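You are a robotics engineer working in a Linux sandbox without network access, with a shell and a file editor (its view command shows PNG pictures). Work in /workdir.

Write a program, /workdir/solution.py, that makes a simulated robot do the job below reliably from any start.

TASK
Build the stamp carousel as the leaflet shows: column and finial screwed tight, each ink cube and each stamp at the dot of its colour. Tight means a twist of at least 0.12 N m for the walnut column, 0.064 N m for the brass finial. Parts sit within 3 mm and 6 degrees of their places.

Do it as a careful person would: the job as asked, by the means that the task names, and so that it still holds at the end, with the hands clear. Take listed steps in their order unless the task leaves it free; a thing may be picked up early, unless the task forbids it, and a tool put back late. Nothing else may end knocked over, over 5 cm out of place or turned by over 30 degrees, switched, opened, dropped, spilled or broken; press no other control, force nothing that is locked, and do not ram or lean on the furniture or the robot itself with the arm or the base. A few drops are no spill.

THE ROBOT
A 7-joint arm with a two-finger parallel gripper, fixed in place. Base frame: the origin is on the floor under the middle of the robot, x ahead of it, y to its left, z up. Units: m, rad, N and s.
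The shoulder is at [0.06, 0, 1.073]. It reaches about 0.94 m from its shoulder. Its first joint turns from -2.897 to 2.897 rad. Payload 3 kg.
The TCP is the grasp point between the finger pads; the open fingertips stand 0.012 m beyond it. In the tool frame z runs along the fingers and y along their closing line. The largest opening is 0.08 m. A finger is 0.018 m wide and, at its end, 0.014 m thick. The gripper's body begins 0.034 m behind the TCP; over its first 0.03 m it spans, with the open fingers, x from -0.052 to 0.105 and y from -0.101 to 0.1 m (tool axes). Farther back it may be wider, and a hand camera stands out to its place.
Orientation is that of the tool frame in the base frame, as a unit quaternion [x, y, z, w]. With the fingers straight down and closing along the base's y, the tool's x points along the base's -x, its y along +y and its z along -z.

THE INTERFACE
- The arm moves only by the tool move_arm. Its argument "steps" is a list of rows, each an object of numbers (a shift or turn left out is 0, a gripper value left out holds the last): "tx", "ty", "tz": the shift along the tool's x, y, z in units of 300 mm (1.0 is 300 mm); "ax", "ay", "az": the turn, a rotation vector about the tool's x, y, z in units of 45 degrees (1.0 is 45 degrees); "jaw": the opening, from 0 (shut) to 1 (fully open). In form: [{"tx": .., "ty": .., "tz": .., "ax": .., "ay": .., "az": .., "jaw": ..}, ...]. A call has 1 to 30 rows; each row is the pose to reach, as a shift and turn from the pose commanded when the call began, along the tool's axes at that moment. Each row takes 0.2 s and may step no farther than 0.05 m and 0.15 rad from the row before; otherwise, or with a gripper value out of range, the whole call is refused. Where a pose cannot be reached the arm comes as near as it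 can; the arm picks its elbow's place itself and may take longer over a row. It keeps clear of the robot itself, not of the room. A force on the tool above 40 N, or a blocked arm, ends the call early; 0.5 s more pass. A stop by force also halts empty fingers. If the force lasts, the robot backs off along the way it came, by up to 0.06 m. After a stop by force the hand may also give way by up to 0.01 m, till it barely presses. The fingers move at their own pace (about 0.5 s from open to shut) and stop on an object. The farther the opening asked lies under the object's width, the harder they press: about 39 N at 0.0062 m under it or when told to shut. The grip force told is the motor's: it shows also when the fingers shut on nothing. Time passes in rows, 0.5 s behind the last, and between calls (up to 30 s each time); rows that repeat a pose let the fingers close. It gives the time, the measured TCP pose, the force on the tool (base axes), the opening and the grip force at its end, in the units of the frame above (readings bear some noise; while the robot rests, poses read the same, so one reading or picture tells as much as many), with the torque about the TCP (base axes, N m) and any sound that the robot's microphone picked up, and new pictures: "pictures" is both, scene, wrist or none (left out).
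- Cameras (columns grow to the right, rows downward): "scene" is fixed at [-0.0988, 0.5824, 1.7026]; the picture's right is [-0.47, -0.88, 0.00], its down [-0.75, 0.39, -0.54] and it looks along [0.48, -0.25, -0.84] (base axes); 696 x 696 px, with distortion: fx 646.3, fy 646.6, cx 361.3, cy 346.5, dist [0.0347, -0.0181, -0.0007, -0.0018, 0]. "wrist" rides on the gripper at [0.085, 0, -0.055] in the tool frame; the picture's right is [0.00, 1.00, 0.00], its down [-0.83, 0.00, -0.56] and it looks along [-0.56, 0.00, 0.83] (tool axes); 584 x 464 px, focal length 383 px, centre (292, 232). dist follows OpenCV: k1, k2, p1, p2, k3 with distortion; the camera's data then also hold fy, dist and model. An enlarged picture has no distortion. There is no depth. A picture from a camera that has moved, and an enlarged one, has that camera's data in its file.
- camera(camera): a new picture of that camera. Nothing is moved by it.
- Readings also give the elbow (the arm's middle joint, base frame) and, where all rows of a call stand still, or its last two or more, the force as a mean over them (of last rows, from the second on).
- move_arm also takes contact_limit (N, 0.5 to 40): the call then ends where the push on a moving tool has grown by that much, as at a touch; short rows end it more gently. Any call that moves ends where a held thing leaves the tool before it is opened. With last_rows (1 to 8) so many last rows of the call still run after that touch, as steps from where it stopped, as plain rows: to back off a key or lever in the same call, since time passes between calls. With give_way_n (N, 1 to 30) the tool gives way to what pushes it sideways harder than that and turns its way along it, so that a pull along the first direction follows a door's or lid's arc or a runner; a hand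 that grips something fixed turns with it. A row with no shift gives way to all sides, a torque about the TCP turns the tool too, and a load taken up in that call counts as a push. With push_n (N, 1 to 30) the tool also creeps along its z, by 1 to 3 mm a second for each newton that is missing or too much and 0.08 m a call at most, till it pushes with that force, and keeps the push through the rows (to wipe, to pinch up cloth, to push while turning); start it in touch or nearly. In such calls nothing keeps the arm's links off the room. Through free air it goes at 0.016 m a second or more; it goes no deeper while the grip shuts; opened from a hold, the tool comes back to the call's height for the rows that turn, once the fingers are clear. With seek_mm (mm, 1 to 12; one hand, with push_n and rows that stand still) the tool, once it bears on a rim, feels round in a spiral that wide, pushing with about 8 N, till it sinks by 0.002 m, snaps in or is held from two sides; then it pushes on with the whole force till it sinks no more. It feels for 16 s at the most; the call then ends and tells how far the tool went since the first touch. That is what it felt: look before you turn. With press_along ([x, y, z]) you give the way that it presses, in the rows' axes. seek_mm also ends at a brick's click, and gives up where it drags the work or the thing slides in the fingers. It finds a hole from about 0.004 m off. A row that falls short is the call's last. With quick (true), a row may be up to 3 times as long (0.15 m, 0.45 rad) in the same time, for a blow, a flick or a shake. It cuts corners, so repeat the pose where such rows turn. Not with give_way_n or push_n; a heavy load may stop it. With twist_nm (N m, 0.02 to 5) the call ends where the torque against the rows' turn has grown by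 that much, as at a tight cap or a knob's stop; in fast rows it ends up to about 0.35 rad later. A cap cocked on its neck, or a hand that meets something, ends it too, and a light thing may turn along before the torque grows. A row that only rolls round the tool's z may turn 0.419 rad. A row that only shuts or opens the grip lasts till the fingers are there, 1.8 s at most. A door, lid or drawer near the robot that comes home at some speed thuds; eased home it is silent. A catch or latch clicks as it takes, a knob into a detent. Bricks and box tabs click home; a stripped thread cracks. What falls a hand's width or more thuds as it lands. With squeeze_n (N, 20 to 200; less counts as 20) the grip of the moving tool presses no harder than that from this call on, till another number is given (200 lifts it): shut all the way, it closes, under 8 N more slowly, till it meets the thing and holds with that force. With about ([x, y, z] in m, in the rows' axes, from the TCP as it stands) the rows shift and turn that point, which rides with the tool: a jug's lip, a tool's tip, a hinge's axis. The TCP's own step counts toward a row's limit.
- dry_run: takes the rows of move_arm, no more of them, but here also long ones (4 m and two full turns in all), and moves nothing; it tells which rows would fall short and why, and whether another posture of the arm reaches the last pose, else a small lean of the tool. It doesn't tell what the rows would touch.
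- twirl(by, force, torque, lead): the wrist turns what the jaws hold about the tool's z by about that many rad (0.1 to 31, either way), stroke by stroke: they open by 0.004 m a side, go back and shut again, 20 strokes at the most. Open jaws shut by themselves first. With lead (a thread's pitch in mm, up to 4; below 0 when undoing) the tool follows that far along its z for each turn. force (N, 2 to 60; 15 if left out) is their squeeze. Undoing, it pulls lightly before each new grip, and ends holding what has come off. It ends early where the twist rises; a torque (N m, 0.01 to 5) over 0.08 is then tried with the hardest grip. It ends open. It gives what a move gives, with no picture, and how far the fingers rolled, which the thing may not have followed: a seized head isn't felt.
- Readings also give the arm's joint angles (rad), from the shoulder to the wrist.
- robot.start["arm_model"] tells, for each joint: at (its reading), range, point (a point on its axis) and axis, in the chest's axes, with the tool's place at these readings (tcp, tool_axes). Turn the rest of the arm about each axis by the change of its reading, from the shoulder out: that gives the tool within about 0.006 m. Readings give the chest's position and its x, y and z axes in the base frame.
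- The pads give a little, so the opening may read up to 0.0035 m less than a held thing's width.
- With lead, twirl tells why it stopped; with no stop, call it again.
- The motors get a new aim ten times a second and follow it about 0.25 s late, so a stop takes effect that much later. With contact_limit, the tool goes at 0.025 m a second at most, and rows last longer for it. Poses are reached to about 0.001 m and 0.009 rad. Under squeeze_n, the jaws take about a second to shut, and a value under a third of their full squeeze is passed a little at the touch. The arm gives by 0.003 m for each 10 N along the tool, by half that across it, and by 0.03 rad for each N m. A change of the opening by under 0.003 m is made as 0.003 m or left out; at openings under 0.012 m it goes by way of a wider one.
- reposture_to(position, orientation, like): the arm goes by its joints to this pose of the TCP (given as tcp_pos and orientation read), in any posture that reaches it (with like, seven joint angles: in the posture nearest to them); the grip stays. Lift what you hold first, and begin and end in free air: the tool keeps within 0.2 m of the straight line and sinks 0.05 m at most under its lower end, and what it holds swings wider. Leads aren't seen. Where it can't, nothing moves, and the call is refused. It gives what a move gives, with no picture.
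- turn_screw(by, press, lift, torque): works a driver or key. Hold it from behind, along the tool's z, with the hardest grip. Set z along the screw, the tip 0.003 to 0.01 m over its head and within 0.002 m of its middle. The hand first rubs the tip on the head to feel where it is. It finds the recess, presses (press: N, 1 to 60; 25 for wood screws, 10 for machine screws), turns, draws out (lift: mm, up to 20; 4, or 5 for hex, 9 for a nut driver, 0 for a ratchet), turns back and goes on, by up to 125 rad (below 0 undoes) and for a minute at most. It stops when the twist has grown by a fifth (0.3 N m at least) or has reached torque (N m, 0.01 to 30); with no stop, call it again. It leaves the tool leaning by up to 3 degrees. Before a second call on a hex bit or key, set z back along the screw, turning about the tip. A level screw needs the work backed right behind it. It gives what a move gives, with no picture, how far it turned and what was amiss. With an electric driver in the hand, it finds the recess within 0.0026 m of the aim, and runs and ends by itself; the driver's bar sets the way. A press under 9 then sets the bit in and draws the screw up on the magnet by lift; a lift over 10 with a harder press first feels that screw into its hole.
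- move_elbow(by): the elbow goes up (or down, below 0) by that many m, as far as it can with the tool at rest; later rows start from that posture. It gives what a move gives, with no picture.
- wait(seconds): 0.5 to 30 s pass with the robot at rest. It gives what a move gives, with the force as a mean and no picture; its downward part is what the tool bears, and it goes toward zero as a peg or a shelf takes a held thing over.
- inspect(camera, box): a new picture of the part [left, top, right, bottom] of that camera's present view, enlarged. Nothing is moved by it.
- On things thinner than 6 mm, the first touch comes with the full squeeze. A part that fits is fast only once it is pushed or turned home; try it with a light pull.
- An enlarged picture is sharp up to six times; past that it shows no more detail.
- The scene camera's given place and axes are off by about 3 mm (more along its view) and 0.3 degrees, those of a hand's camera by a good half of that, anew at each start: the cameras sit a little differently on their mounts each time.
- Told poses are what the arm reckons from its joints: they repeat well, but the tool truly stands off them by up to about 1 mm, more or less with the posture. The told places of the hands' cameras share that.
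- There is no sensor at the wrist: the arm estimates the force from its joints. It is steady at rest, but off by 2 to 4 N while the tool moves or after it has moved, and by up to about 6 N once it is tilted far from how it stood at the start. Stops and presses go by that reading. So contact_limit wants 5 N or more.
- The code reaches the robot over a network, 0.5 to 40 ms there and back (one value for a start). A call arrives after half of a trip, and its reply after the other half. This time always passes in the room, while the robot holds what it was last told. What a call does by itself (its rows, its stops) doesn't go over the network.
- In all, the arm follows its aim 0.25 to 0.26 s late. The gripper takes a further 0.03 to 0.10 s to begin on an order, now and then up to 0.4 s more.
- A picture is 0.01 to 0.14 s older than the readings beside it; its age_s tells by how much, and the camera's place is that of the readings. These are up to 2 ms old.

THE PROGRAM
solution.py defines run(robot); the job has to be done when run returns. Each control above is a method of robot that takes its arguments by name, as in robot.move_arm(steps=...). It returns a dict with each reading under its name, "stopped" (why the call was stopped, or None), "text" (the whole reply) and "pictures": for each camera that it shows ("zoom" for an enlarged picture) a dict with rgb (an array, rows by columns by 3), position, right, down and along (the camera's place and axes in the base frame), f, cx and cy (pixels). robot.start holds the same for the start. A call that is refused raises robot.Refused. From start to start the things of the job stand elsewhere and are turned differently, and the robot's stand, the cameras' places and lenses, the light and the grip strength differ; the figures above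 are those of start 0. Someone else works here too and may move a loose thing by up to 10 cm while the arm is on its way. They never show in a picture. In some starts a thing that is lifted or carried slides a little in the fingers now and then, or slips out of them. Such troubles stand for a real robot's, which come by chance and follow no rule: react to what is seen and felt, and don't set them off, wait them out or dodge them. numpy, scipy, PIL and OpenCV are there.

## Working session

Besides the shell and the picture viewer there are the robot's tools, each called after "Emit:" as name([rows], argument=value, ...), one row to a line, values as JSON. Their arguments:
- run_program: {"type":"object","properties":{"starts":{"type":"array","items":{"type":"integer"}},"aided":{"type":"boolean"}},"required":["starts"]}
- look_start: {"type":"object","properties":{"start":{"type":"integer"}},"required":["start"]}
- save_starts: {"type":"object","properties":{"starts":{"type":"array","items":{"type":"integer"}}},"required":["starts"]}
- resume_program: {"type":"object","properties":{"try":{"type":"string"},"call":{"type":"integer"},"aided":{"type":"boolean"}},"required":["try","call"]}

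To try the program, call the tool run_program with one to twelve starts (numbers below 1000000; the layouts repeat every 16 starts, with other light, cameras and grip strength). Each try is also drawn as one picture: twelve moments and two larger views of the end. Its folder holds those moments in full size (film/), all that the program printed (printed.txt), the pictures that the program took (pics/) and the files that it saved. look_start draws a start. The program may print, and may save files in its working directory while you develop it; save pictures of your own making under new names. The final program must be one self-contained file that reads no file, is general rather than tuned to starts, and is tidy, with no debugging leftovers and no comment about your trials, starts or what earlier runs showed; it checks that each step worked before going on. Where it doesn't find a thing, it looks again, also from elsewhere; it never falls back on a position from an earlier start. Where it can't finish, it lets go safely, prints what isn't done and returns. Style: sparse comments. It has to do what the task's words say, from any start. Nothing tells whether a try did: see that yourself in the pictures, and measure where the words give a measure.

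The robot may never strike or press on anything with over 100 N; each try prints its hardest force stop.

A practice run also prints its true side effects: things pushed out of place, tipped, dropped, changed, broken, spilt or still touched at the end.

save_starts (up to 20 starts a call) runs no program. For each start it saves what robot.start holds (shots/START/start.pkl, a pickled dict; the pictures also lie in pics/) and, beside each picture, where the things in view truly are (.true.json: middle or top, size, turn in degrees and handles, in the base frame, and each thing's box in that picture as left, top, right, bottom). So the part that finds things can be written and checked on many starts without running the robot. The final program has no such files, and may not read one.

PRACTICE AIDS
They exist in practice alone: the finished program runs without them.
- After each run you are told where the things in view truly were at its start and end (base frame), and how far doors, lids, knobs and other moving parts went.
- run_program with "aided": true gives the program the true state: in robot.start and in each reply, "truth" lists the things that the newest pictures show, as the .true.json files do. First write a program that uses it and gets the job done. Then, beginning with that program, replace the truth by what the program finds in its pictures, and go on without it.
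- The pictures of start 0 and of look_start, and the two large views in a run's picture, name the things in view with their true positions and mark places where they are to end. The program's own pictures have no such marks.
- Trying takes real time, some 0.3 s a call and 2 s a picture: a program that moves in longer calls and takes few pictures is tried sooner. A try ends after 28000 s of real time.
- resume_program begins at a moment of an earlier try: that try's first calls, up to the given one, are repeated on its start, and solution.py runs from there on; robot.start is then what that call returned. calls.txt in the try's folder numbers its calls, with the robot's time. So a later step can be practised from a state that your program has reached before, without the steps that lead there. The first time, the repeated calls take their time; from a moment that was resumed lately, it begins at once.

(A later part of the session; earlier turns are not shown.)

```bash
cd /workdir && sed -n 420,900p solution.py
```

```text
    "purple": [((248, 297), (0.26, 9), ANY)],
    "pink": [((322, 369), (0.19, 0.53), ANY)],
    "black": [(None, (-9, 0.19), (-9, 0.95)), ((20, 70), (-9, 0.3), (-9, 0.75)), ((20, 70), (-9, 0.5), (-9, 0.27))],
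    "brass": [((32, 47), (0.58, 9), ANY), ((47, 110), (0.45, 9), (-9, 0.7))],
    "walnut": [((12, 31), (0.28, 0.6), ANY), ((10, 110), (0.1, 0.6), (-9, 0.45))],
    "teal": [((152, 200), (0.22, 0.7), ANY)],
}


def within(values, low, high, soft):
    return np.clip(np.minimum(values - low, high - values) / soft + 0.5, 0, 1)


def blur(image, sigma):
    return cv2.GaussianBlur(image, (0, 0), sigma)


def sample(image, pixels):
    flat = pixels.reshape(len(pixels), -1, 2).astype(np.float32)
    values = cv2.remap(image, flat, None, cv2.INTER_LINEAR)
    return values.reshape(pixels.shape[:-1] + image.shape[2:])


class Camera:
    """What is learnt about a camera: its white balance, and how it truly sits on its mount."""

    def __init__(self, name, size):
        self.name, self.size = name, size
        self.gains = np.ones(3)
        self.correction = Pose(np.zeros(3))

    def balance(self, view):
        mat = (view.likeness("teal") > 0.9) & (view.brightness > 0.6)
        if mat.sum() > 2000:
            colour = np.median(view.rgb[mat], axis=0)
            self.gains = self.gains * MAT_TINT * colour[1] / colour


class View:
    def __init__(self, picture, camera, fingers=None, scale=1.0):
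        self.picture, self.camera, self.fingers = picture, camera, fingers
        self.told = Pose(picture["position"], np.column_stack([picture[k] for k in ("right", "down", "along")]))
        rgb = picture["rgb"]
        if scale != 1:
            rgb = cv2.resize(rgb, None, fx=scale, fy=scale, interpolation=cv2.INTER_AREA)
        self.f = picture["f"] * scale
        self.centre = np.array([picture["cx"], picture["cy"]]) * scale - 0.5
        self.rgb = blur((rgb * camera.gains).astype(np.float32), 0.8)
        self.hue, self.saturation, value = cv2.split(cv2.cvtColor(self.rgb / 255, cv2.COLOR_RGB2HSV))
        self.brightness = value / max(np.median(value), 0.1)
        self.cache = {}
        self.clear = np.ones(rgb.shape[:2], np.float32)
        if fingers:
            self.clear -= self.silhouette(*fingers, grow=1.2 * MM)

    @property
    def pose(self):
        return self.told @ self.camera.correction

    def project(self, points):
        local = self.pose.local(points)
        return local[..., :2] / np.maximum(local[..., 2:], 0.01) * self.f + self.centre

    def on_plane(self, pixels, z):
        pose, flat = self.pose, (pixels - self.centre) / self.f
        rays = np.concatenate([flat, np.ones_like(flat[..., :1])], axis=-1) @ pose.R.T
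        return pose.p + rays * (z - pose.p[2]) / np.minimum(rays[..., 2:], -0.05)

    def pixel_size(self, point):
        return norm(point - self.told.p) / self.f

    def shows(self, points):
        return sample(self.clear, self.project(points)) > 0.9

    def reduced(self, point, pixel_size=1.1 * MM):
        scale = 1 / max(1, round(pixel_size / self.pixel_size(point)))
        if scale not in self.cache:
            self.cache[scale] = self if scale == 1 else View(self.picture, self.camera, self.fingers, scale)
        return self.cache[scale]

    def silhouette(self, pieces, pose, grow=0.0):
        mask = np.zeros(self.hue.shape, np.uint8)
        for piece in pieces:
            points = pose.place(piece)
            if self.pose.local(points)[:, 2].min() > 0.01:
                hull = cv2.convexHull(np.round(self.project(points) * 8).astype(np.int32))
                cv2.fillConvexPoly(mask, hull, 1, shift=3)
                if grow:
                    width = int(2 * grow / self.pixel_size(points.mean(0))) + 1
                    cv2.polylines(mask, [hull], True, 1, width, shift=3)
        return mask

    def likeness(self, colour):
        if colour not in self.cache:
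            self.cache[colour] = 0
            for hues, saturations, brightness in COLOURS[colour]:
                match = within(self.saturation, *saturations, 0.1) * within(self.brightness, *brightness, 0.15)
                if hues:
                    half = (hues[1] - hues[0]) / 2
                    match *= within(wrap(self.hue - hues[0] - half, 360), -half, half, 5)
                self.cache[colour] = np.maximum(self.cache[colour], match * self.clear).astype(np.float32)
        return self.cache[colour]

    def edge_strength(self, pixels, normals):
        """Contrast across the normals; changes of colour count more than those a shadow could make."""
        if "edges" not in self.cache:
            tint = unit(blur(self.rgb, 3))
            light = norm(blur(self.rgb, 6), axis=2, keepdims=True) + 40
            slopes = [cv2.Sobel(self.rgb, cv2.CV_32F, k, 1 - k) / 8 / light for k in (1, 0)]
            gx, gy = [4 * g - 3 * (g * tint).sum(2, keepdims=True) * tint for g in slopes]
            self.cache["edges"] = np.dstack([(a * b).sum(2) * self.clear for a, b in ((gx, gx), (gx, gy), (gy, gy))])
        xx, xy, yy = np.moveaxis(sample(self.cache["edges"], pixels), -1, 0)
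        x, y = normals[:, :1], normals[:, 1:]
        across = xx * x * x + 2 * xy * x * y + yy * y * y
        return np.sqrt(np.maximum(across - 2 * (xx + yy - across), 0))


# ---------------------------------------------------------------- matching shapes to pictures

CLEAR_EDGE = 0.06


def hidden_by(others, points, eye):
    hidden = np.zeros(len(points), bool)
    if len(points):
        middle = points.mean(0)
        sight, spread = unit(middle - eye), norm(points - middle, axis=1).max()
        for other in others:
            if norm(np.cross(other.middle - eye, sight)) < other.shape.radius + spread:
                hidden |= other.shape.hides(other.pose.local(points), other.pose.local(eye))
    return hidden


def outline(view, shape, pose, others):
    """Visible points of the shape's edges, with the directions across them in space and in the picture."""
    eye = pose.local(view.pose.p)
    spacing = max(shape.radius / 22, 2.5 * view.pixel_size(pose.p))
    rims = []
    for piece in shape.pieces:
        hull = cv2.convexHull(view.project(pose.place(piece)).astype(np.float32), returnPoints=False)
        rims.append(along_line(closed(piece[hull[:, 0]]), spacing))
    points, tangents = (np.vstack(x) for x in zip(*rims))
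    across = unit(np.cross(tangents, points - eye))
    free = ~shape.hides(points + 0.7 * MM * across + 3 * MM * unit(points - eye), eye, 0)
    creases, tangents = shape.creases
    seen = ~shape.hides(creases, eye)
    points = pose.place(np.vstack([points[free], creases[seen]]))
    across = np.vstack([across[free], unit(np.cross(tangents, creases - eye))[seen]]) @ pose.R.T
    keep = view.shows(points) & ~hidden_by(others, points, view.pose.p)
    points, across = points[keep], across[keep]
    return points, across, unit(view.project(points + MM * across) - view.project(points))


def nearest_edges(view, points, across, normals, reach):
    """For each point, how far across it the likeliest edge lies, and how clear that is."""
    pixel = view.pixel_size(points.mean(0))
    reach = max(reach, 2 * pixel)
    steps = np.linspace(-reach, reach, 2 * int(reach / pixel / 0.7) + 1)
    strength = view.edge_strength(view.project(points[:, None] + steps[:, None] * across[:, None]), normals)
    before, peak, after = strength[:, :-2], strength[:, 1:-1], strength[:, 2:]
    clarity = np.where((peak > before) & (peak >= after), peak ** 2 / (peak ** 2 + CLEAR_EDGE ** 2), 0)
    best = np.arange(len(points)), (clarity * np.sqrt(peak) * np.exp(-1.5 * (steps[1:-1] / reach) ** 2)).argmax(1)
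    fraction = (after - before)[best] / (2 * (2 * peak - before - after)[best].clip(1e-9))
    return steps[1:-1][best[1]] + fraction.clip(-1, 1) * (steps[1] - steps[0]), clarity[best]


def fit(shape, pose, views, others, slack, frame=None, reaches=(4, 3, 2, 1.2, 0.7), mount_slack=None):
    """Draws the shape onto its edges in the views. Slack tells how freely it may shift and turn in the frame."""
    frame = frame or Pose(pose.p)
    start = frame.inverse() @ pose
    firmness = np.diag(1 / np.r_[slack, mount_slack if mount_slack is not None else []] ** 2)
    total = np.zeros(len(firmness))
    for reach in np.array(reaches) * MM:
        rows, found = [], []
        for view in views:
            points, across, normals = outline(view, shape, pose, others)
            if len(points) < 8:
                continue
            row = [across @ frame.R, np.cross(points - frame.place(total[:3]), across) @ frame.R]
            if mount_slack is not None:
                row += [-across @ view.pose.R, -np.cross(points - view.pose.p, across) @ view.pose.R]
            rows.append(np.hstack(row))
            noise = np.full(len(points), 0.12 * MM + 0.4 * view.pixel_size(pose.p))
            found.append(np.c_[np.column_stack(nearest_edges(view, points, across, normals, reach)), noise])
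        if not rows:
            break
        J, (offset, clarity, noise) = np.vstack(rows), np.vstack(found).T
        step = np.zeros(len(total))
        for width in (0.7, 0.5, 0.35, 0.25, 0.25, 0.25):
            miss = (offset - J @ step) / np.maximum(width * reach, noise)
            weighted = J.T * clarity / (1 + miss ** 2) ** 2 / (3 * noise) ** 2
            step = np.linalg.solve(weighted @ J + firmness, weighted @ offset - firmness @ total)
        total += step
        pose = frame @ Pose(total[:3], turn(total[3:6])) @ start
        if mount_slack is not None:
            camera = views[0].camera
            camera.correction = camera.correction @ Pose(step[6:9], turn(step[9:]))
    return pose


def edge_match(shape, pose, view, others):
    """The share of the shape's edges that the view bears out, and how many points tell so."""
    points, across, normals = outline(view, shape, pose, others)
    if len(points) < 8:
        return 0.0, 0
    offset, clarity = nearest_edges(view, points, across, normals, 1.2 * MM)
    tolerance = 0.4 * MM + 0.6 * view.pixel_size(pose.p)
    return np.mean(clarity * np.exp(-0.5 * (offset / tolerance) ** 2)), len(points)


def spread_pixels(mask, count=50):
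    pixels = cv2.findNonZero(mask)
    return np.zeros((0, 2)) if pixels is None else pixels[np.linspace(0, len(pixels) - 1, count).astype(int), 0]


def colour_match(part, pose, view, others, moved):
    """How well the colours agree with the part's, for each of some moves across the picture."""
    if part.dots:
        places = pose.place(np.array(list(part.dots.values())))
        seen = view.shows(places) & ~hidden_by(others, places, view.pose.p)
        if not seen.any():
            return np.full(len(moved), 0.2)
        patches = [(colour, view.project(place + ring(6, 0, n=12) * MM), 1 / seen.sum())
                   for colour, place in itertools.compress(zip(part.dots, places), seen)]
    else:
        inside = view.silhouette(part.coloured, pose)
        around = view.silhouette(part.coloured, pose, 5 * MM) - inside
        patches = [(part.colour, spread_pixels(inside), 1), (part.colour, spread_pixels(around), -0.7)]
    return sum((weight * sample(view.likeness(colour), pixels[:, None] + moved).mean(0)
                for colour, pixels, weight in patches if len(pixels)), np.zeros(len(moved)))


def rough_match(part, pose, views, others, shifts):
    """How well edges and colour agree with the part at each shift of the pose."""
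    middle = pose.place(part.shape.middle)
    scores, weight = np.zeros(len(shifts)), 0.3
    for view in views:
        view = view.reduced(middle)
        points, _, normals = outline(view, part.shape, pose, others)
        if len(points) < 8:
            continue
        share = view.shows(pose.place(part.shape.corners)).mean()
        moved = view.project(middle + shifts) - view.project(middle)
        some = slice(None, None, len(points) // 70 + 1)
        strength = view.edge_strength(view.project(points[some])[:, None] + moved, normals[some])
        edges = np.mean(strength / (strength + CLEAR_EDGE), axis=0)
        scores += share * (edges + colour_match(part, pose, view, others, moved))
        weight += share
    return scores / weight


def shift_grid(span, step, heights=(0,)):
    line = np.arange(-round(span / step), round(span / step) + 1) * step
    return np.array(list(itertools.product(line, line, heights)))


def colour_spots(view, colour, z, size, count):
    """Pixels at which a patch of that colour and about that size stands out."""
    sigma = size / view.pixel_size(view.on_plane(view.centre, z))
    likeness = view.likeness(colour)
    spots = blur(likeness, 0.6 * sigma) - blur(likeness, 1.8 * sigma)
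    width = int(3 * sigma) | 1
    rows, columns = np.nonzero((spots == cv2.dilate(spots, np.ones((width, width)))) & (spots > 0.07))
    order = np.argsort(-spots[rows, columns])[:count]
    return np.c_[columns, rows][order].astype(float)


def poses_from_dots(view, dots, z):
    """Level poses at that height, best first, that lay a pattern of coloured dots onto the view."""
    spots = {colour: view.on_plane(colour_spots(view, colour, z, 8 * MM, 7), z + place[2]) @ [1, 1j, 0]
             for colour, place in dots.items()}
    pattern = {colour: place @ [1, 1j, 0] for colour, place in dots.items()}
    ranked = []
    for a, b in itertools.combinations(dots, 2):
        for p, q in itertools.product(spots[a], spots[b]):
            twist = (q - p) / (pattern[b] - pattern[a])
            if abs(abs(twist) - 1) > 0.06:
                continue
            centre = p - twist * pattern[a]
            misses = [abs(spots[c] - centre - twist * pattern[c]).min(initial=1) for c in dots]
            votes = np.exp(-0.5 * (np.array(misses) / (4 * MM)) ** 2).sum()
            if votes > 2.3:
                ranked.append((votes, Pose([centre.real, centre.imag, z], turn(Z * np.angle(twist)))))
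    return [pose for _, pose in sorted(ranked, key=lambda entry: -entry[0])]


# ---------------------------------------------------------------- the parts and the bench

FOOT_DOTS = {colour: np.array([x, y, 12.6]) * MM for colour, (x, y) in zip(("blue", "black", "red", "green"), RECESSES)}
WHEEL_DOTS = {colour: 34 * MM * level(-k * np.pi / 3) + 5.2 * MM * Z
              for k, colour in enumerate(("green", "yellow", "orange", "pink", "purple", "blue"))}
CUBE_ORDER = ("black", "blue", "green", "red")
STAMP_ORDER = ("yellow", "orange", "pink", "purple", "blue", "green")
UPRIGHT, ON_SIDE, UPSIDE_DOWN = range(3)
SIDE_TILT = {"cube": np.pi / 2, "finial": np.pi / 2, "column": np.pi / 2, "stamp": 1.66}
LANDMARKS = {"cube": (16,), "finial": (13,), "column": (5, 35, 65, 95), "stamp": (10, 55)}
FREE = np.array([30 * MM, 30 * MM, 5 * MM, 0.2, 0.2, 0.5])
LEVEL = np.array([30 * MM, 30 * MM, 3 * MM, 1e-4, 1e-4, 0.5])
ROCKING = np.array([30 * MM, 30 * MM, 1e-6, 0.005, 0.005, 0.5])
VIEW_DOUBT = 2.5 * MM


def rest_of(pose):
    return UPRIGHT if pose.tilt < 0.8 else ON_SIDE if pose.tilt < 2.4 else UPSIDE_DOWN


def merit(found):
    return found[0] + 0.6 * found[1]


def is_wrong_way_round(pose, views):
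    """The finial's ends look alike, but for the hole in the lower one."""
    evidence = 0
    for view, (height, sign) in itertools.product(views, ((0, -1), (21, 1))):
        facing = sign * pose.axis @ unit(view.pose.p - pose.p)
        hole, face = pose.place(lathe((1, height), (2.2, height)) * MM), pose.place(ring(6, height) * MM)
        if facing > 0.25 and view.shows(face).all():
            hole, face = (sample(view.rgb, view.project(points)) for points in (hole, face))
            brass = np.median(face, axis=0)
            contrast = (norm(hole - brass, axis=1).mean() - np.median(norm(face - brass, axis=1))) / (norm(brass) + 1)
            evidence += sign * facing * np.clip(contrast - 0.1, -0.1, 0.2)
    return evidence > 0


class Part:
    def __init__(self, kind, colour=None, cubes=()):
        self.kind, self.colour, self.cubes = kind, colour, cubes
        self.name = f"{colour} {kind}" if colour else kind
        self.shape = SHAPES[kind]
        self.coloured = self.shape.pieces[:{"cube": 1, "column": 3}.get(kind)]
        self.pose = None
        self.placed = False

    @property
    def dots(self):
        """The coloured dots on it; a cube that covers a dot stands in for it."""
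        if self.kind == "wheel":
            return WHEEL_DOTS
        return {cube.colour: FOOT_DOTS[cube.colour] + Z * CUBE_HEIGHT * cube.placed for cube in self.cubes}

    @property
    def middle(self):
        return self.pose.place(self.shape.middle)

    def resting(self, rest, yaw, spot):
        """Its pose when it rests in that way with its middle over the spot."""
        R = turn(Z * yaw) @ turn(Y * (0, SIDE_TILT.get(self.kind), np.pi)[rest])
        p = spot - R @ self.shape.middle
        return Pose([p[0], p[1], spot[2] - (self.shape.corners @ R[2]).min()], R)

    def yaws(self, rest):
        if rest == ON_SIDE:
            return np.arange(20) * np.pi / 10
        return np.arange(6) * np.pi / 12 if self.kind == "cube" else [0.0]


class Bench:
    """Where the board and the parts are believed to be."""

    def __init__(self, shoulder):
        self.shoulder = shoulder
        self.board = None
        self.cubes = [Part("cube", colour) for colour in CUBE_ORDER]
        self.stamps = [Part("stamp", colour) for colour in STAMP_ORDER]
        self.foot, self.wheel = Part("foot", cubes=self.cubes), Part("wheel")
        self.peg, self.leaflet = Part("peg"), Part("leaflet")
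        self.column, self.finial = Part("column", "walnut"), Part("finial", "brass")
        self.parts = [self.foot, self.wheel, *self.stamps, self.column, self.finial, *self.cubes[::-1]]

    def others(self, *excepted):
        return [part for part in self.parts + [self.peg, self.leaflet] if part.pose and part not in excepted]

    def fitted(self):
        return [part for part in self.parts if part.placed]

    def loose(self):
        return [part for part in self.parts[1:] if part.pose and not part.placed]

    @property
    def top_base(self):
        return self.wheel if self.wheel.placed else self.foot

    def home(self, part):
        """Where the part belongs."""
        foot, wheel = self.foot.pose, self.wheel.pose
        if part.kind == "cube":
            return foot @ Pose(FOOT_DOTS[part.colour] * [1, 1, 0] + Z * RECESS_FLOOR)
        if part.kind == "stamp":
            out = heading(WHEEL_DOTS[part.colour])
            return wheel @ Pose(level(out) * STAMP_RADIUS + Z * (WHEEL_DISC - KNOB_UNDERSIDE), turn(Z * out))
        if part.kind == "wheel":
            return foot @ Pose(Z * (FOOT_TOP + COLUMN_SHOULDER), turn(Z * np.pi / 2))
        if part.kind == "finial":
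            return wheel @ Pose(Z * (FINIAL_SEAT - COLUMN_SHOULDER))
        return foot @ Pose(Z * FOOT_TOP)

    def is_covered(self, part):
        """Whether it is the foot, and the wheel is over it."""
        return part is self.foot and self.wheel.pose and norm((self.wheel.pose.p - part.pose.p)[:2]) < 0.08

    def is_base(self, part):
        """Whether it is the foot or the wheel, and known to stand level at its proper height."""
        return part.placed and bool(part.dots)

    def hangs(self, part):
        """Whether it is a stamp whose neck is in a notch of the mounted wheel."""
        if part.kind != "stamp" or not self.wheel.placed:
            return False
        x, y, z = self.wheel.pose.local(part.pose.p)
        return np.hypot(x, y) < 0.085 and -0.05 < z < -0.02

    def map_board(self, views, z=None):
        """Lays a rectangle round the teal mat; without a height, the mat's width tells it."""
        plane = views[0].pose.p[2] - 1 if z is None else z
        points = []
        for view in views:
            mat = cv2.morphologyEx((view.likeness("teal") > 0.5).astype(np.uint8), cv2.MORPH_OPEN, np.ones((5, 5)))
            outlines = cv2.findContours(mat, cv2.RETR_EXTERNAL, cv2.CHAIN_APPROX_SIMPLE)[0]
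            large = [line[:, 0] for line in outlines if cv2.contourArea(line) > 0.012 * mat.size]
            points += [view.on_plane(line.astype(float), plane)[:, :2] for line in large]
        if not points:
            raise Trouble("the board is not in view")
        centre, sides, angle = cv2.minAreaRect(np.vstack(points).astype(np.float32))
        centre = np.r_[centre, plane]
        if z is None:
            centre += (views[0].pose.p - centre) * (1 - 2 * MAT_HALF_WIDTH / min(sides))
        yaw = np.radians(angle) + (np.pi / 2 if sides[1] > sides[0] else 0)
        if level(yaw + np.pi / 2) @ (centre - self.shoulder) < 0:
            yaw += np.pi
        self.board = Pose(centre, turn(Z * yaw))
        self.map_leaflet(views)

    def map_leaflet(self, views):
        """The leaflet leans behind the board; along its lower edge, wood gives way to pale paper."""
        edge = block(np.linspace(-0.21, 0.21, 43), (-7 * MM, 4 * MM), [0])
        places = self.board.place(block(np.arange(-0.14, 0.15, 0.01), np.arange(0.2, 0.34, 0.002), [-BOARD_THICKNESS]))
        best = -np.inf
        for yaw in self.board.yaw + np.radians(np.arange(-15, 16)):
            points, scores = places[:, None] + edge @ turn(Z * yaw).T, 0
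            for view in views:
                paleness = sample(0.5 - view.saturation.clip(0, 0.45), view.project(points))
                seen = view.shows(points)
                scores += ((paleness[:, 1::2] - paleness[:, ::2]) * seen[:, 1::2] * seen[:, ::2]).sum(1)
            if scores.max() > best:
                best, self.leaflet.pose = scores.max(), Pose(places[scores.argmax()], turn(Z * yaw))

    def inset(self, points):
        """How far inside the board's edge the points lie."""
        return (BOARD_HALF - abs(self.board.local(points)[..., :2])).min(-1)

    def ground(self, point):
        z = self.board.p[2] - BOARD_THICKNESS * (self.inset(point) < 0)
        if self.foot.pose and abs(self.foot.pose.local(point)[:2]).max() < 0.072:
            z = self.foot.pose.p[2] + FOOT_TOP
        return np.array([point[0], point[1], z])

    def is_plausible(self, part, pose):
        if self.inset(pose.place(part.shape.middle)) < -0.2:
            return False
        core = pose.place(part.shape.middle + 0.5 * (part.shape.corners - part.shape.middle))
        return self.is_base(part) or all(np.mean(other.shape.gap(other.pose.local(core)) < 0) < 0.3
                                         for other in self.others(part, self.peg))

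    def settle(self, part, pose, views):
        """Fits the part to the views; it is taken to be level unless they speak against that."""
        others = self.others(part, self.peg)
        if self.is_base(part):
            return fit(part.shape, pose, views, others, ROCKING)
        pose = fit(part.shape, pose, views, others, FREE, Pose(pose.place(part.shape.middle)))
        if part is self.finial and is_wrong_way_round(pose, views):
            pose = pose.turned(pose.R[:, 1] * np.pi, pose.place(10.2 * MM * Z))
            pose = fit(part.shape, pose, views, others, FREE, Pose(pose.place(part.shape.middle)))
        up = Z * np.sign(pose.axis[2])
        lean = angle_between(pose.axis, up)
        if lean > 0.4:
            return pose
        levelled = pose.turned(swing(pose.axis, up), pose.place(part.shape.middle))
        levelled = fit(part.shape, levelled, views, others, LEVEL, reaches=(2, 1.2, 0.7))
        gain = self.edge_share(part, pose, views) - self.edge_share(part, levelled, views)
        return pose if lean > 0.06 and gain > 0.05 else levelled
```

```bash
cd /workdir && sed -n 900,1400p solution.py
```

```text
    def edge_share(self, part, pose, views):
        others = self.others(part, self.peg)
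        shares, counts = np.array([edge_match(part.shape, pose, view, others) for view in views]).T
        return shares @ counts / (counts.sum() + 10)

    def quality(self, part, pose, views):
        """How well the views bear out the part's edges and its colour there."""
        others = self.others(part, self.peg)
        colour = max(colour_match(part, pose, view, others, np.zeros((1, 2)))[0] for view in views)
        return self.edge_share(part, pose, views), colour

    def best_of(self, part, guesses, views, shifts, keep=3):
        others = self.others(part, self.peg)
        ranked = []
        for pose in guesses:
            scores = rough_match(part, pose, views, others, shifts)
            ranked.append((scores.max(), pose + shifts[scores.argmax()]))
        best = (0, 0, None)
        for _, pose in sorted(ranked, key=lambda entry: -entry[0])[:keep]:
            pose = self.settle(part, pose, views)
            edges, colour = self.quality(part, pose, views)
            in_view = part.dots or any(view.shows(pose.place(part.shape.middle[None]))[0] for view in views)
            if in_view and self.is_plausible(part, pose):
                best = max(best, (edges, colour, pose), key=merit)
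        return best

    def guesses(self, part, views, rest):
        if part.dots:
            heights = [part.pose.p[2]] if part.placed else [self.board.p[2]]
            if not part.placed and self.column.placed:
                heights.append(self.column.pose.p[2] + COLUMN_SHOULDER)
            return [pose for view, z in itertools.product(views, heights) if rest == UPRIGHT
                    for pose in poses_from_dots(view, part.dots, z)[:2]]
        poses = []
        if self.wheel.placed and rest == UPRIGHT and part.kind in ("stamp", "finial"):
            poses += [self.home(other) for other in self.parts if other.kind == part.kind]
        for view in views:
            spots = [pixel for pixel in colour_spots(view, part.colour, self.board.p[2], 12 * MM, 20)
                     if self.is_unexplained(part, view, pixel)][:8 if rest == UPRIGHT else 4]
            for pixel, yaw, height in itertools.product(spots, part.yaws(rest), LANDMARKS[part.kind]):
                pose = part.resting(rest, yaw, self.ground(view.on_plane(pixel, self.board.p[2] + 0.02)))
                mark = pose.place(Z * height * MM)
                pose = pose + (view.on_plane(pixel, mark[2]) - mark)
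                pose = part.resting(rest, yaw, self.ground(pose.place(part.shape.middle)))
                if not any(norm(pose.p - p.p) < 8 * MM and norm(pose.R - p.R) < 0.01 for p in poses):
                    poses.append(pose)
        return [pose for pose in poses if self.is_plausible(part, pose)]

    def is_unexplained(self, part, view, pixel):
        point = view.on_plane(pixel, self.board.p[2])
        if self.inset(point) < -0.22:
            return False
        for other in self.others(part, self.peg):
            if other.dots:
                dots = other.pose.place(np.array(list(other.dots.values())))
                if norm(view.on_plane(pixel, dots[0, 2]) - dots, axis=1).min() < 8 * MM:
                    return False
            elif other.shape.hides(other.pose.local(point[None]), other.pose.local(view.pose.p))[0]:
                return False
        return True

    def search(self, part, views, least=0.3):
        """Looks for the part anywhere in the views; tells whether it was found."""
        shifts = shift_grid(12 * MM, 2 * MM)
        best = (0, 0, None)
        for rest in (UPRIGHT, UPSIDE_DOWN, ON_SIDE):
            if rest != UPSIDE_DOWN or part.kind == "cube":
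                best = max(best, self.best_of(part, self.guesses(part, views, rest), views, shifts), key=merit)
            if merit(best) > 0.8:
                break
        return merit(best) > 0.5 and self.accept(part, best, least)

    def remeasure(self, part, views):
        """Looks for the part close to where it is believed to be; tells whether it was found."""
        shifts = shift_grid(6 * MM, 1.5 * MM, np.array([0] if self.is_base(part) else [-6, -3, 0, 3, 6]) * MM)
        spins = np.arange(-10, 11) * 0.04 if part is self.wheel else [0]
        guesses = [part.pose.turned(part.pose.axis * spin, part.pose.p) for spin in spins]
        best = max(self.best_of(part, [part.pose], views, np.zeros((1, 3))),
                   self.best_of(part, guesses, views, shifts), key=merit)
        if part.dots and best[1] < 0.3:
            best = max(best, self.best_of(part, self.guesses(part, views, UPRIGHT), views, shifts), key=merit)
        elif not part.dots and (best[0] < 0.62 or best[2].tilt > 0.01):
            leans = [part.pose.turned(0.27 * level(k * np.pi / 3), part.middle) for k in range(6)]
            leans.append(part.pose.turned(swing(part.pose.axis, Z), part.middle))
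            best = max(best, self.best_of(part, leans, views, shifts), key=merit)
        if part is self.finial and best[0] < 0.62:  # nearly a ball, so it may lie quite another way
            ways = [part.resting(rest, yaw, self.ground(part.middle))
                    for rest in (UPRIGHT, ON_SIDE) for yaw in part.yaws(rest)]
            best = max(best, self.best_of(part, ways, views, shifts, keep=8), key=merit)
        doubt = 0 if self.finial.placed and len(views) > 1 else VIEW_DOUBT
        return self.accept(part, best, 0.42, 0.48 if part.dots else 0.55, doubt)

    def accept(self, part, found, least, least_without_colour=1, doubt=VIEW_DOUBT):
        edges, colour, pose = found
        if edges < (least if colour > 0.15 else least_without_colour):
            return False
        if self.is_base(part):
            self.move_base(part, pose, doubt)
        else:
            part.pose = pose
        return True

    def move_base(self, base, pose, doubt):
        """A shift within the doubt is ignored. What is fitted goes along, but only the stamps turn with the wheel."""
        old = base.pose
        new = Pose(pose.p if norm(pose.p - old.p) > doubt else old.p, turn(Z * pose.yaw))
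        for part in self.fitted():
            if base is self.foot or part is base or part.kind == "stamp":
                part.pose = new @ old.inverse() @ part.pose
            else:
                part.pose = part.pose + (new.p - old.p)


# ---------------------------------------------------------------- planning

GRIPS = {  # heights along a part's axis at which it may be gripped, with its width there; the first serves to fit it
    "cube": ((14, 32), (9, 32)), "finial": ((8, 26), (14, 26)), "wheel": ((13, 30),),
    "stamp": ((53, 24), (7, 32), (30, 10)), "column": ((104, 12), (75, 22), (45, 22))}
LENGTHS = {"finial": 21, "stamp": 64}  # of the parts that can also be gripped by their ends
SETTLES_FROM = {"cube": 0.2, "finial": 0.2, "wheel": 0.03, "stamp": 0.06, "column": 0.05}
GRIP_DEPTH, JAW_ROOM, HOVER, FOREARM_RADIUS = 7 * MM, 13 * MM, 60 * MM, 78 * MM
STANCES = np.array([tool_down(0) @ turn(Y * pitch) for pitch in np.radians(np.arange(-60, 61))])


def distances(boxes, points):
    return norm(np.maximum(boxes[:, :1] - points, points - boxes[:, -1:]).clip(0), axis=2)


class Grasp:
    def __init__(self, part, height, width, around, lean, depth, aside):
        self.style = (height, *lean, depth, aside)
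        self.width = width * MM
        self.opening = self.width + JAW_ROOM
        R = turn(Z * around) @ turn(lean) @ tool_down(0)
        self.hand = Pose(Z * height * MM + R @ [aside, 0, -depth], R)
        self.tool = part.pose @ self.hand
        self.hover = self.tool + -HOVER * self.tool.axis
        self.lean = angle_between(self.tool.axis, -Z)


class Planner:
    def __init__(self, bench, arm):
        self.bench, self.arm = bench, arm
        self.barred = []  # tool poses to which the arm found no way

    def is_free(self, tool, opening, margin, close=(), load=None):
        """Whether the hand, and its load (a part and its pose in the hand), keep clear of everything."""
        bench = self.bench
        boxes = hand_boxes(opening)
        corners = tool.place(boxes.reshape(-1, 3))
        if np.any(corners[:, 2] + BOARD_THICKNESS * (bench.inset(corners) < -3 * MM) < bench.board.p[2] + 2 * MM):
            return False
        skin = None
        if load:
            skin = (tool @ load[1]).place(load[0].shape.skin)
        for part in bench.others(load and load[0]):
            if norm(part.middle - tool.p) > part.shape.radius + 0.2:
                continue
            room = 1 * MM if part in close else margin
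            near = boxes[distances(boxes, tool.local(part.middle))[:, 0] < part.shape.radius + room]
            if len(near) and distances(near, tool.local(part.pose.place(part.shape.skin))).min() < room:
                return False
            points = corners if skin is None or part in close else np.vstack([corners, skin])
            points = points[norm(points - part.middle, axis=1) < part.shape.radius + room]
            if len(points) and part.shape.gap(part.pose.local(points)).min() < 0.7 * room:
                return False
        return True

    def is_forearm_free(self, q, load=None):
        balls = self.arm.chain.forearm(q)
        if balls[:, 2].min() < self.bench.board.p[2] + FOREARM_RADIUS:
            return False
        for part in self.bench.others(load and load[0]):
            near = balls[norm(balls - part.middle, axis=1) < part.shape.radius + FOREARM_RADIUS]
            if len(near) and norm(part.pose.local(near)[:, None] - part.shape.skin, axis=2).min() < FOREARM_RADIUS:
                return False
        return True

    def is_handy(self, tool, load=None):
        if any(tool.is_near(pose, 15 * MM, 0.35) for pose in self.barred):
            return False
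        q = self.arm.chain.solve(tool)
        return q is not None and self.is_forearm_free(q, load)

    def can_stand(self, tool, opening, margin=10 * MM, load=None):
        return self.is_free(tool, opening, margin, (), load) and self.is_handy(tool, load)

    def can_work(self, tool, retreat, opening, margin, close=(), load=None):
        """Whether the tool can get to a pose along a straight line, and back."""
        close = (self.bench.foot, self.bench.wheel, *close)
        return (all(self.is_free(tool + retreat * t, opening, margin, close, load) for t in (0, 0.25, 0.5, 1))
                and all(self.is_handy(tool + retreat * t, load) for t in (0, 1)))

    def can_follow(self, poses, load, twist):
        """Whether the joints stay within range from where they are, with the elbow twisted by no more than that."""
        chain, q = self.arm.chain, self.arm.joints
        low, high = np.minimum(chain.low, q - 0.02), np.maximum(chain.high, q + 0.02)
        was_free = False
        for pose in poses:
            q = chain.reach(q, pose)
            if q is None or np.any((q < low) | (q > high)):
                return False
            if self.is_forearm_free(q, load):
                was_free = True
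            elif was_free:
                return False
        return was_free and abs(q[2]) < twist and abs(q[4]) < 1.8 and self.arm.would_reach(poses)

    def awkwardness(self, tool):
        """How far the wrist is rolled from the middle of its range."""
        return abs(wrap(lean_and_yaw(tool.R)[1] - self.arm.chain.bearing(tool.p) - HANDY_YAW))

    def route(self, goal, load, twist, onward=None):
        """Up, across and down, no higher than need be; None if that cannot be done from the present posture."""
        start, chain = self.arm.pose, self.arm.chain
        joints = chain.solve(goal)
        roll = 0 if joints is None else joints[6] - self.arm.joints[6] - 0.5 * (self.arm.joints[4] - joints[4])
        hint = wrap(chain.bearing(goal.p) - chain.bearing(start.p)) - roll
        shift, tries = 0.03 if load else 0.04, 0
        usual = np.clip(start.p[2], goal.p[2], goal.p[2] + 0.08)
        for z in dict.fromkeys([usual, (usual + goal.p[2]) / 2, goal.p[2], *usual + np.r_[0:0.1:0.015, 0.12:0.3:0.04]]):
            a, b = (pose + Z * max(z - pose.p[2], 0) for pose in (start, goal))
            across = glide(a, b, hint, 0.02, 0.2)[:-1]
            if all(self.is_free(pose, self.arm.opening, 14 * MM, (), load) for pose in across):
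                legs = [glide(start, a, shift=shift), glide(a, b, hint, shift), glide(b, goal, shift=shift)]
                if self.can_follow(sum(legs, []) + glide(goal, onward or goal), load, twist):
                    return list(itertools.compress(legs, (z - start.p[2] > 2 * MM, True, z - goal.p[2] > 2 * MM)))
                tries += 1
                if tries > 6:
                    break
        return None

    def grasps(self, part, straight):
        """Ways to grip the part as it lies, the plainest first."""
        up = part.pose.R[2]
        if part.kind == "cube":
            arounds = np.arange(4) * np.pi / 2
        else:
            first = up if abs(up[2]) < 0.999 else self.bench.board.R[:, 0] @ part.pose.R
            arounds = heading(first) + np.arange(24) * np.pi / 12
        pitches = [0] if straight else np.radians(np.arange(-176, 184, 4))
        grips = [(rank, height, width, Y * pitch) for rank, (height, width) in enumerate(GRIPS[part.kind])
                 for pitch in pitches if not (straight and rank)]
        if part.kind in LENGTHS and not straight:
            grips += [(3, LENGTHS[part.kind] / 2, LENGTHS[part.kind], X * side * np.pi / 2) for side in (1, -1)]
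        offsets = [(GRIP_DEPTH, 0)] + ([(GRIP_DEPTH, 3 * MM), (GRIP_DEPTH, -3 * MM)] if straight else [(9 * MM, 0)])
        ranked = []
        for rank, height, width, lean in grips:
            R = turn(lean)
            for around in arounds:
                _, roll, steepness = up @ turn(Z * around) @ R
                for depth, aside in offsets if abs(roll) < 0.5 and steepness > 0.55 else ():
                    grasp = Grasp(part, height, width, around, lean, depth, aside)
                    cost = grasp.lean + 2 * abs(roll) + 0.3 * rank + 100 * depth + 200 * abs(aside)
                    ranked.append((cost + 0.1 * self.awkwardness(grasp.tool), grasp))
        return [grasp for _, grasp in sorted(ranked, key=lambda entry: entry[0])]

    def can_take(self, part, grasp, margin):
        return self.can_work(grasp.tool, grasp.hover.p - grasp.tool.p, grasp.opening, margin, [part])

    def straight_grasp(self, part, liking=None):
        if rest_of(part.pose) != UPRIGHT:
            return None
        grasps = self.grasps(part, straight=True)
        if liking:
            grasps.sort(key=lambda grasp: norm(grasp.tool.R - liking.tool.R) > 0.3)
        return next((grasp for margin in (8 * MM, 4 * MM) for grasp in grasps if self.can_take(part, grasp, margin)),
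                    None)

    def grasp_in_notch(self, stamp):
        """A grasp of a hanging stamp; the fingers close across its notch if they can."""
        outward = self.bench.home(stamp).R[:, 0]
        for grasp in sorted(self.grasps(stamp, straight=True), key=lambda g: round(2 * abs(g.tool.R[:, 1] @ outward))):
            if self.can_take(stamp, grasp, 4 * MM):
                return grasp
        raise Trouble(f"the hand cannot get at the {stamp.name}")

    def free_spots(self, part):
        """Places on the mat with room all round, at a handy reach."""
        bench = self.bench
        spots = bench.board.place(block(np.arange(-0.32, 0.33, 0.02), np.arange(-0.08, 0.09, 0.02), [0]))
        room = np.full(len(spots), 0.1)
        for other in bench.others(part):
            skin = other.pose.place(other.shape.skin[::4])
            room = np.minimum(room, norm(spots[:, None, :2] - skin[:, :2], axis=2).min(1))
        reach = norm((spots - bench.shoulder)[:, :2], axis=1)
        cost = 0.1 * norm(spots - part.middle, axis=1) + 2 * (abs(reach - 0.56) - 0.13).clip(0) - room
        chosen = []
        for i in np.argsort(cost):
            if room[i] > 35 * MM and all(norm(spots[i] - spot) > 35 * MM for spot in chosen):
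                chosen.append(spots[i])
        return chosen[:24]

    def set_down_stance(self, part, hand, rest, opening):
        """The tool's pose over a spot at the origin that leaves the part nearest to that rest, and how near."""
        held = hand.inverse()
        aim = (0, SIDE_TILT.get(part.kind, np.inf), np.pi)[rest]
        misses = abs(np.arccos(np.clip(STANCES[:, 2] @ held.axis, -1, 1)) - aim)
        floors = (STANCES[:, 2] @ held.place(part.shape.corners).T).min(1)
        clearances = (STANCES[:, 2] @ hand_boxes(opening).reshape(-1, 3).T).min(1) - floors
        misses[clearances < 2.5 * MM] = np.inf
        best = (misses - 0.01 * STANCES[:, 0, 0]).argmin()
        if misses[best] > SETTLES_FROM[part.kind] + 0.1 * (rest == ON_SIDE):
            return None, np.inf
        x, y, _ = STANCES[best] @ held.place(part.shape.middle)
        return Pose([-x, -y, -floors[best]], STANCES[best]), misses[best]

    def can_stand_up(self, part, pose, opening):
        """Whether the hand could come slantwise at the top end of a part lying there."""
        R = tool_down(heading(pose.axis) + np.pi) @ turn(Y * 0.87)
        tool = Pose(pose.place(Z * GRIPS[part.kind][0][0] * MM) - 0.015 * R[:, 2], R)
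        return self.can_work(tool, -tool.axis * 1.3 * HOVER, opening, 20 * MM, (), (part, tool.inverse() @ pose))

    def set_downs(self, part, hand, rest, opening, spots):
        """Tool poses at which the part may be let go in that rest, the best first."""
        stance, _ = self.set_down_stance(part, hand, rest, opening)
        if stance is None:
            return
        load = (part, hand.inverse())
        for choosy, spot in itertools.product((True, False) if rest == ON_SIDE else (False,), spots):
            for tool in sorted((Pose(spot, turn(Z * k * np.pi / 6)) @ stance for k in range(12)), key=self.awkwardness):
                if (not choosy or self.can_stand_up(part, tool @ load[1], opening)) and all(
                        self.can_work(tool, way * HOVER, opening, 10 * MM, (), load) for way in (Z, -tool.axis)):
                    yield tool

    def removal(self, part):
        """A grasp, and the rest to leave the part in, that bring it nearer to standing within easy reach."""
        spots = self.free_spots(part)
        grasps = self.grasps(part, straight=False)
        styles = {grasp.style: grasp for grasp in grasps}
        for rest in range(max(rest_of(part.pose), ON_SIDE) + 1):
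            misses = {style: self.set_down_stance(part, grasp.hand, rest, grasp.opening)[1]
                      for style, grasp in styles.items()}
            usable = sorted((g for g in grasps if misses[g.style] < 1), key=lambda g: int(misses[g.style] / 0.07))
            for margin, grasp in itertools.product((8 * MM, 4 * MM), usable):
                if misses[grasp.style] < 1 and self.can_take(part, grasp, margin):
                    if any(self.set_downs(part, grasp.hand, rest, grasp.opening, spots)):
                        return grasp, rest
                    misses[grasp.style] = np.inf
        return None, None


# ---------------------------------------------------------------- looking, picking and carrying

SLIDING = np.array([0.2 * MM, 0.3 * MM, 3 * MM, 0.005, 0.004, 0.03])
PIVOTING = np.array([2 * MM, 0.3 * MM, 3 * MM, 0.02, 0.1, 0.02])
MOUNT_SLACK = np.array([2 * MM, 2 * MM, 2 * MM, 0.004, 0.004, 0.004])
WHOLE_BOARD = (-0.27, 0, 0.27)


class Worker:
    def __init__(self, robot):
        self.robot = robot
        self.arm = Arm(robot)
        self.bench = Bench(self.arm.chain.shoulder)
        self.planner = Planner(self.bench, self.arm)
        pictures = robot.start["pictures"]
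        self.wrist, self.scene = (Camera(name, np.array(pictures[name]["rgb"].shape[1::-1]))
                                  for name in ("wrist", "scene"))
        self.lens = View(pictures["wrist"], self.wrist)
        self.mount = self.arm.pose.inverse() @ self.lens.told
        self.held = self.grasp = self.in_hand = None
        self.lost = set()
        self.was_stopped = False

    @property
    def load(self):
        return self.held and (self.held, self.in_hand)

    def look(self, point=None, radius=None):
        """A picture from the hand; enlarged, if a point is given."""
        if point is None:
            picture = self.robot.camera(camera="wrist")["pictures"]["wrist"]
        else:
            size, local = self.wrist.size, (self.arm.pose @ self.mount).local(point)
            half = np.round(size * np.clip(radius * self.lens.f / local[2] / size[1], 1 / 12, 1 / 2))
            centre = np.round(np.clip(local[:2] / local[2] * self.lens.f + self.lens.centre, half, size - half))
            box = [int(value) for value in (*(centre - half), *(centre + half))]
            picture = self.robot.inspect(camera="wrist", box=box)["pictures"]["zoom"]
        if self.held:
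            self.held.pose = self.arm.pose @ self.in_hand
        return View(picture, self.wrist, (finger_shape(self.arm.opening).pieces, self.arm.pose))

    def look_at(self, part):
        return self.look(part.middle, part.shape.radius + 14 * MM)

    def overview(self):
        reply = self.robot.inspect(camera="scene", box=[0, 0, *map(int, self.scene.size)])
        return View(reply["pictures"]["zoom"], self.scene)

    def viewpoint(self, point, yaw, slants, distance):
        """A tool pose from which the camera looks at the point, at the first of the slants that can be had."""
        for slant in slants:
            R = tool_down(yaw) @ turn(Y * (angle_between(self.mount.axis, Z) - slant))
            tool = Pose(point - R @ (self.mount.axis * distance + self.mount.p), R)
            if self.planner.can_stand(tool, self.arm.opening, 20 * MM, self.load):
                return tool
        return None

    def perch(self, point):
        """A tool pose at or over the point with the fingers down, turned little from the present one."""
        yaw = lean_and_yaw(self.arm.pose.R)[1]
        for rise, more in itertools.product((0, 0.03, 0.06, 0.1), sorted(np.arange(-5, 6) * 0.6, key=abs)):
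            tool = Pose(point + Z * rise, tool_down(yaw + more))
            if self.planner.can_stand(tool, self.arm.opening):
                return tool
        raise Trouble("there is no place to look from")

    def check(self, stopped=None):
        """Raises if the load has gone, or if the arm was stopped."""
        if self.held and (self.arm.opening < self.grasp.width - 6 * MM or self.arm.grip < 3):
            part, self.held = self.held, None
            part.pose = None
            self.lost.add(part)
            raise Trouble(f"the {part.name} slipped out of the fingers")
        if stopped:
            raise Trouble(stopped)

    def travel(self, goal, onward=None):
        """Goes to the goal, in a posture that allows it to go straight on to another pose."""
        legs = None if self.was_stopped else self.planner.route(goal, self.load, 1.7 if self.held else 0.9, onward)
        self.was_stopped = False
        if not legs:
            self.unwind(goal)
            legs = self.planner.route(goal, self.load, 1.7, onward)
        if not legs:
            self.planner.barred += [goal, onward or goal]
            raise Trouble("the arm finds no way to its goal")
        legs[-1] += [goal] * STANDING_ROWS
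        for leg in legs:
            stopped = self.arm.follow(leg)
            self.was_stopped = bool(stopped)
            self.check(stopped)

    def unwind(self, goal):
        """Brings the arm back to its plain posture, high over the bench and turned toward the goal."""
        arm, chain, z = self.arm, self.arm.chain, self.bench.board.p[2] + 0.3
        here, there = chain.bearing(arm.pose.p), chain.bearing(goal.p)
        bearing = here + np.clip(wrap(there - here), -0.7, 0.7)
        roll = np.clip(wrap(lean_and_yaw(goal.R)[1] - there - HANDY_YAW), -2, 2)
        x, y, _ = chain.shoulder + 0.52 * level(bearing)
        plain = Pose([x, y, z], tool_down(bearing + HANDY_YAW + roll))
        arm.move(arm.pose + Z * max(z - arm.pose.p[2], 0))
        try:
            self.check(arm.reposture(plain))
        except self.robot.Refused:
            arm.move(Pose(plain.p, tool_down(lean_and_yaw(arm.pose.R)[1])))
            self.check(arm.reposture(plain))

    # ------------------------------------------------------------ finding things

    def sweep(self, along, out=-0.04, yaw=0.0, distance=0.42):
        """Pictures of the bench from above, at places along the board."""
        board, views = self.bench.board, []
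        points = [board.place(np.array([x, out, 0])) for x in along]
        if norm(points[-1] - self.arm.pose.p) < norm(points[0] - self.arm.pose.p):
            points.reverse()
        for point in points:
            tools = (self.viewpoint(point, board.yaw - np.pi / 2 + yaw + more, (0.3, 0.45, 0.6, 0.15, 0.75), distance)
                     for more in (0, 0.6, -0.6, 1.2, -1.2))
            tool = next((tool for tool in tools if tool), None)
            if tool:
                self.travel(tool)
                views.append(self.look())
        return views

    def survey(self):
        bench = self.bench
        self.arm.set_jaws(Arm.FULL_OPENING)
        self.scene.balance(self.overview())
        bench.map_board([self.overview()])
        views = self.sweep(WHOLE_BOARD)
        if not views:
            raise Trouble("the board is out of reach")
        self.wrist.balance(views[len(views) // 2])
        views = [View(view.picture, self.wrist, view.fingers) for view in views]
        poses = [pose for view, z in itertools.product(views, bench.board.p[2] + np.arange(-8, 9) * 4 * MM)
                 for pose in poses_from_dots(view, FOOT_DOTS, z)[:1]]
        if not bench.accept(bench.foot, bench.best_of(bench.foot, poses, views, shift_grid(2 * MM, 2 * MM)), 0.3):
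            raise Trouble("the foot is not in view")
        bench.map_board(views + [self.overview()], bench.foot.pose.p[2])
        self.lost = {part for part in bench.parts[1:] if not bench.search(part, views, 0.4)}
        for part in bench.parts:
            if part in self.lost:
                with contextlib.suppress(Trouble):
                    self.find(part)
        self.calibrate()
        bench.map_board(views + [self.overview()], bench.foot.pose.p[2])
        for part in bench.loose():
            part.pose = bench.settle(part, part.pose, views)
        if bench.column.pose and rest_of(bench.column.pose) == UPRIGHT:
            bench.peg.pose = bench.column.pose
        bench.foot.placed = True

    def take_stock(self):
        """Looks anew where the carousel and the loose parts are."""
        bench, views = self.bench, self.sweep(WHOLE_BOARD)
        for part in [bench.wheel, bench.foot, *bench.parts[2:]]:
            if views and (part is bench.top_base or not part.placed) and not bench.is_covered(part):
                found = part.pose and bench.remeasure(part, views) or bench.search(part, views)
```

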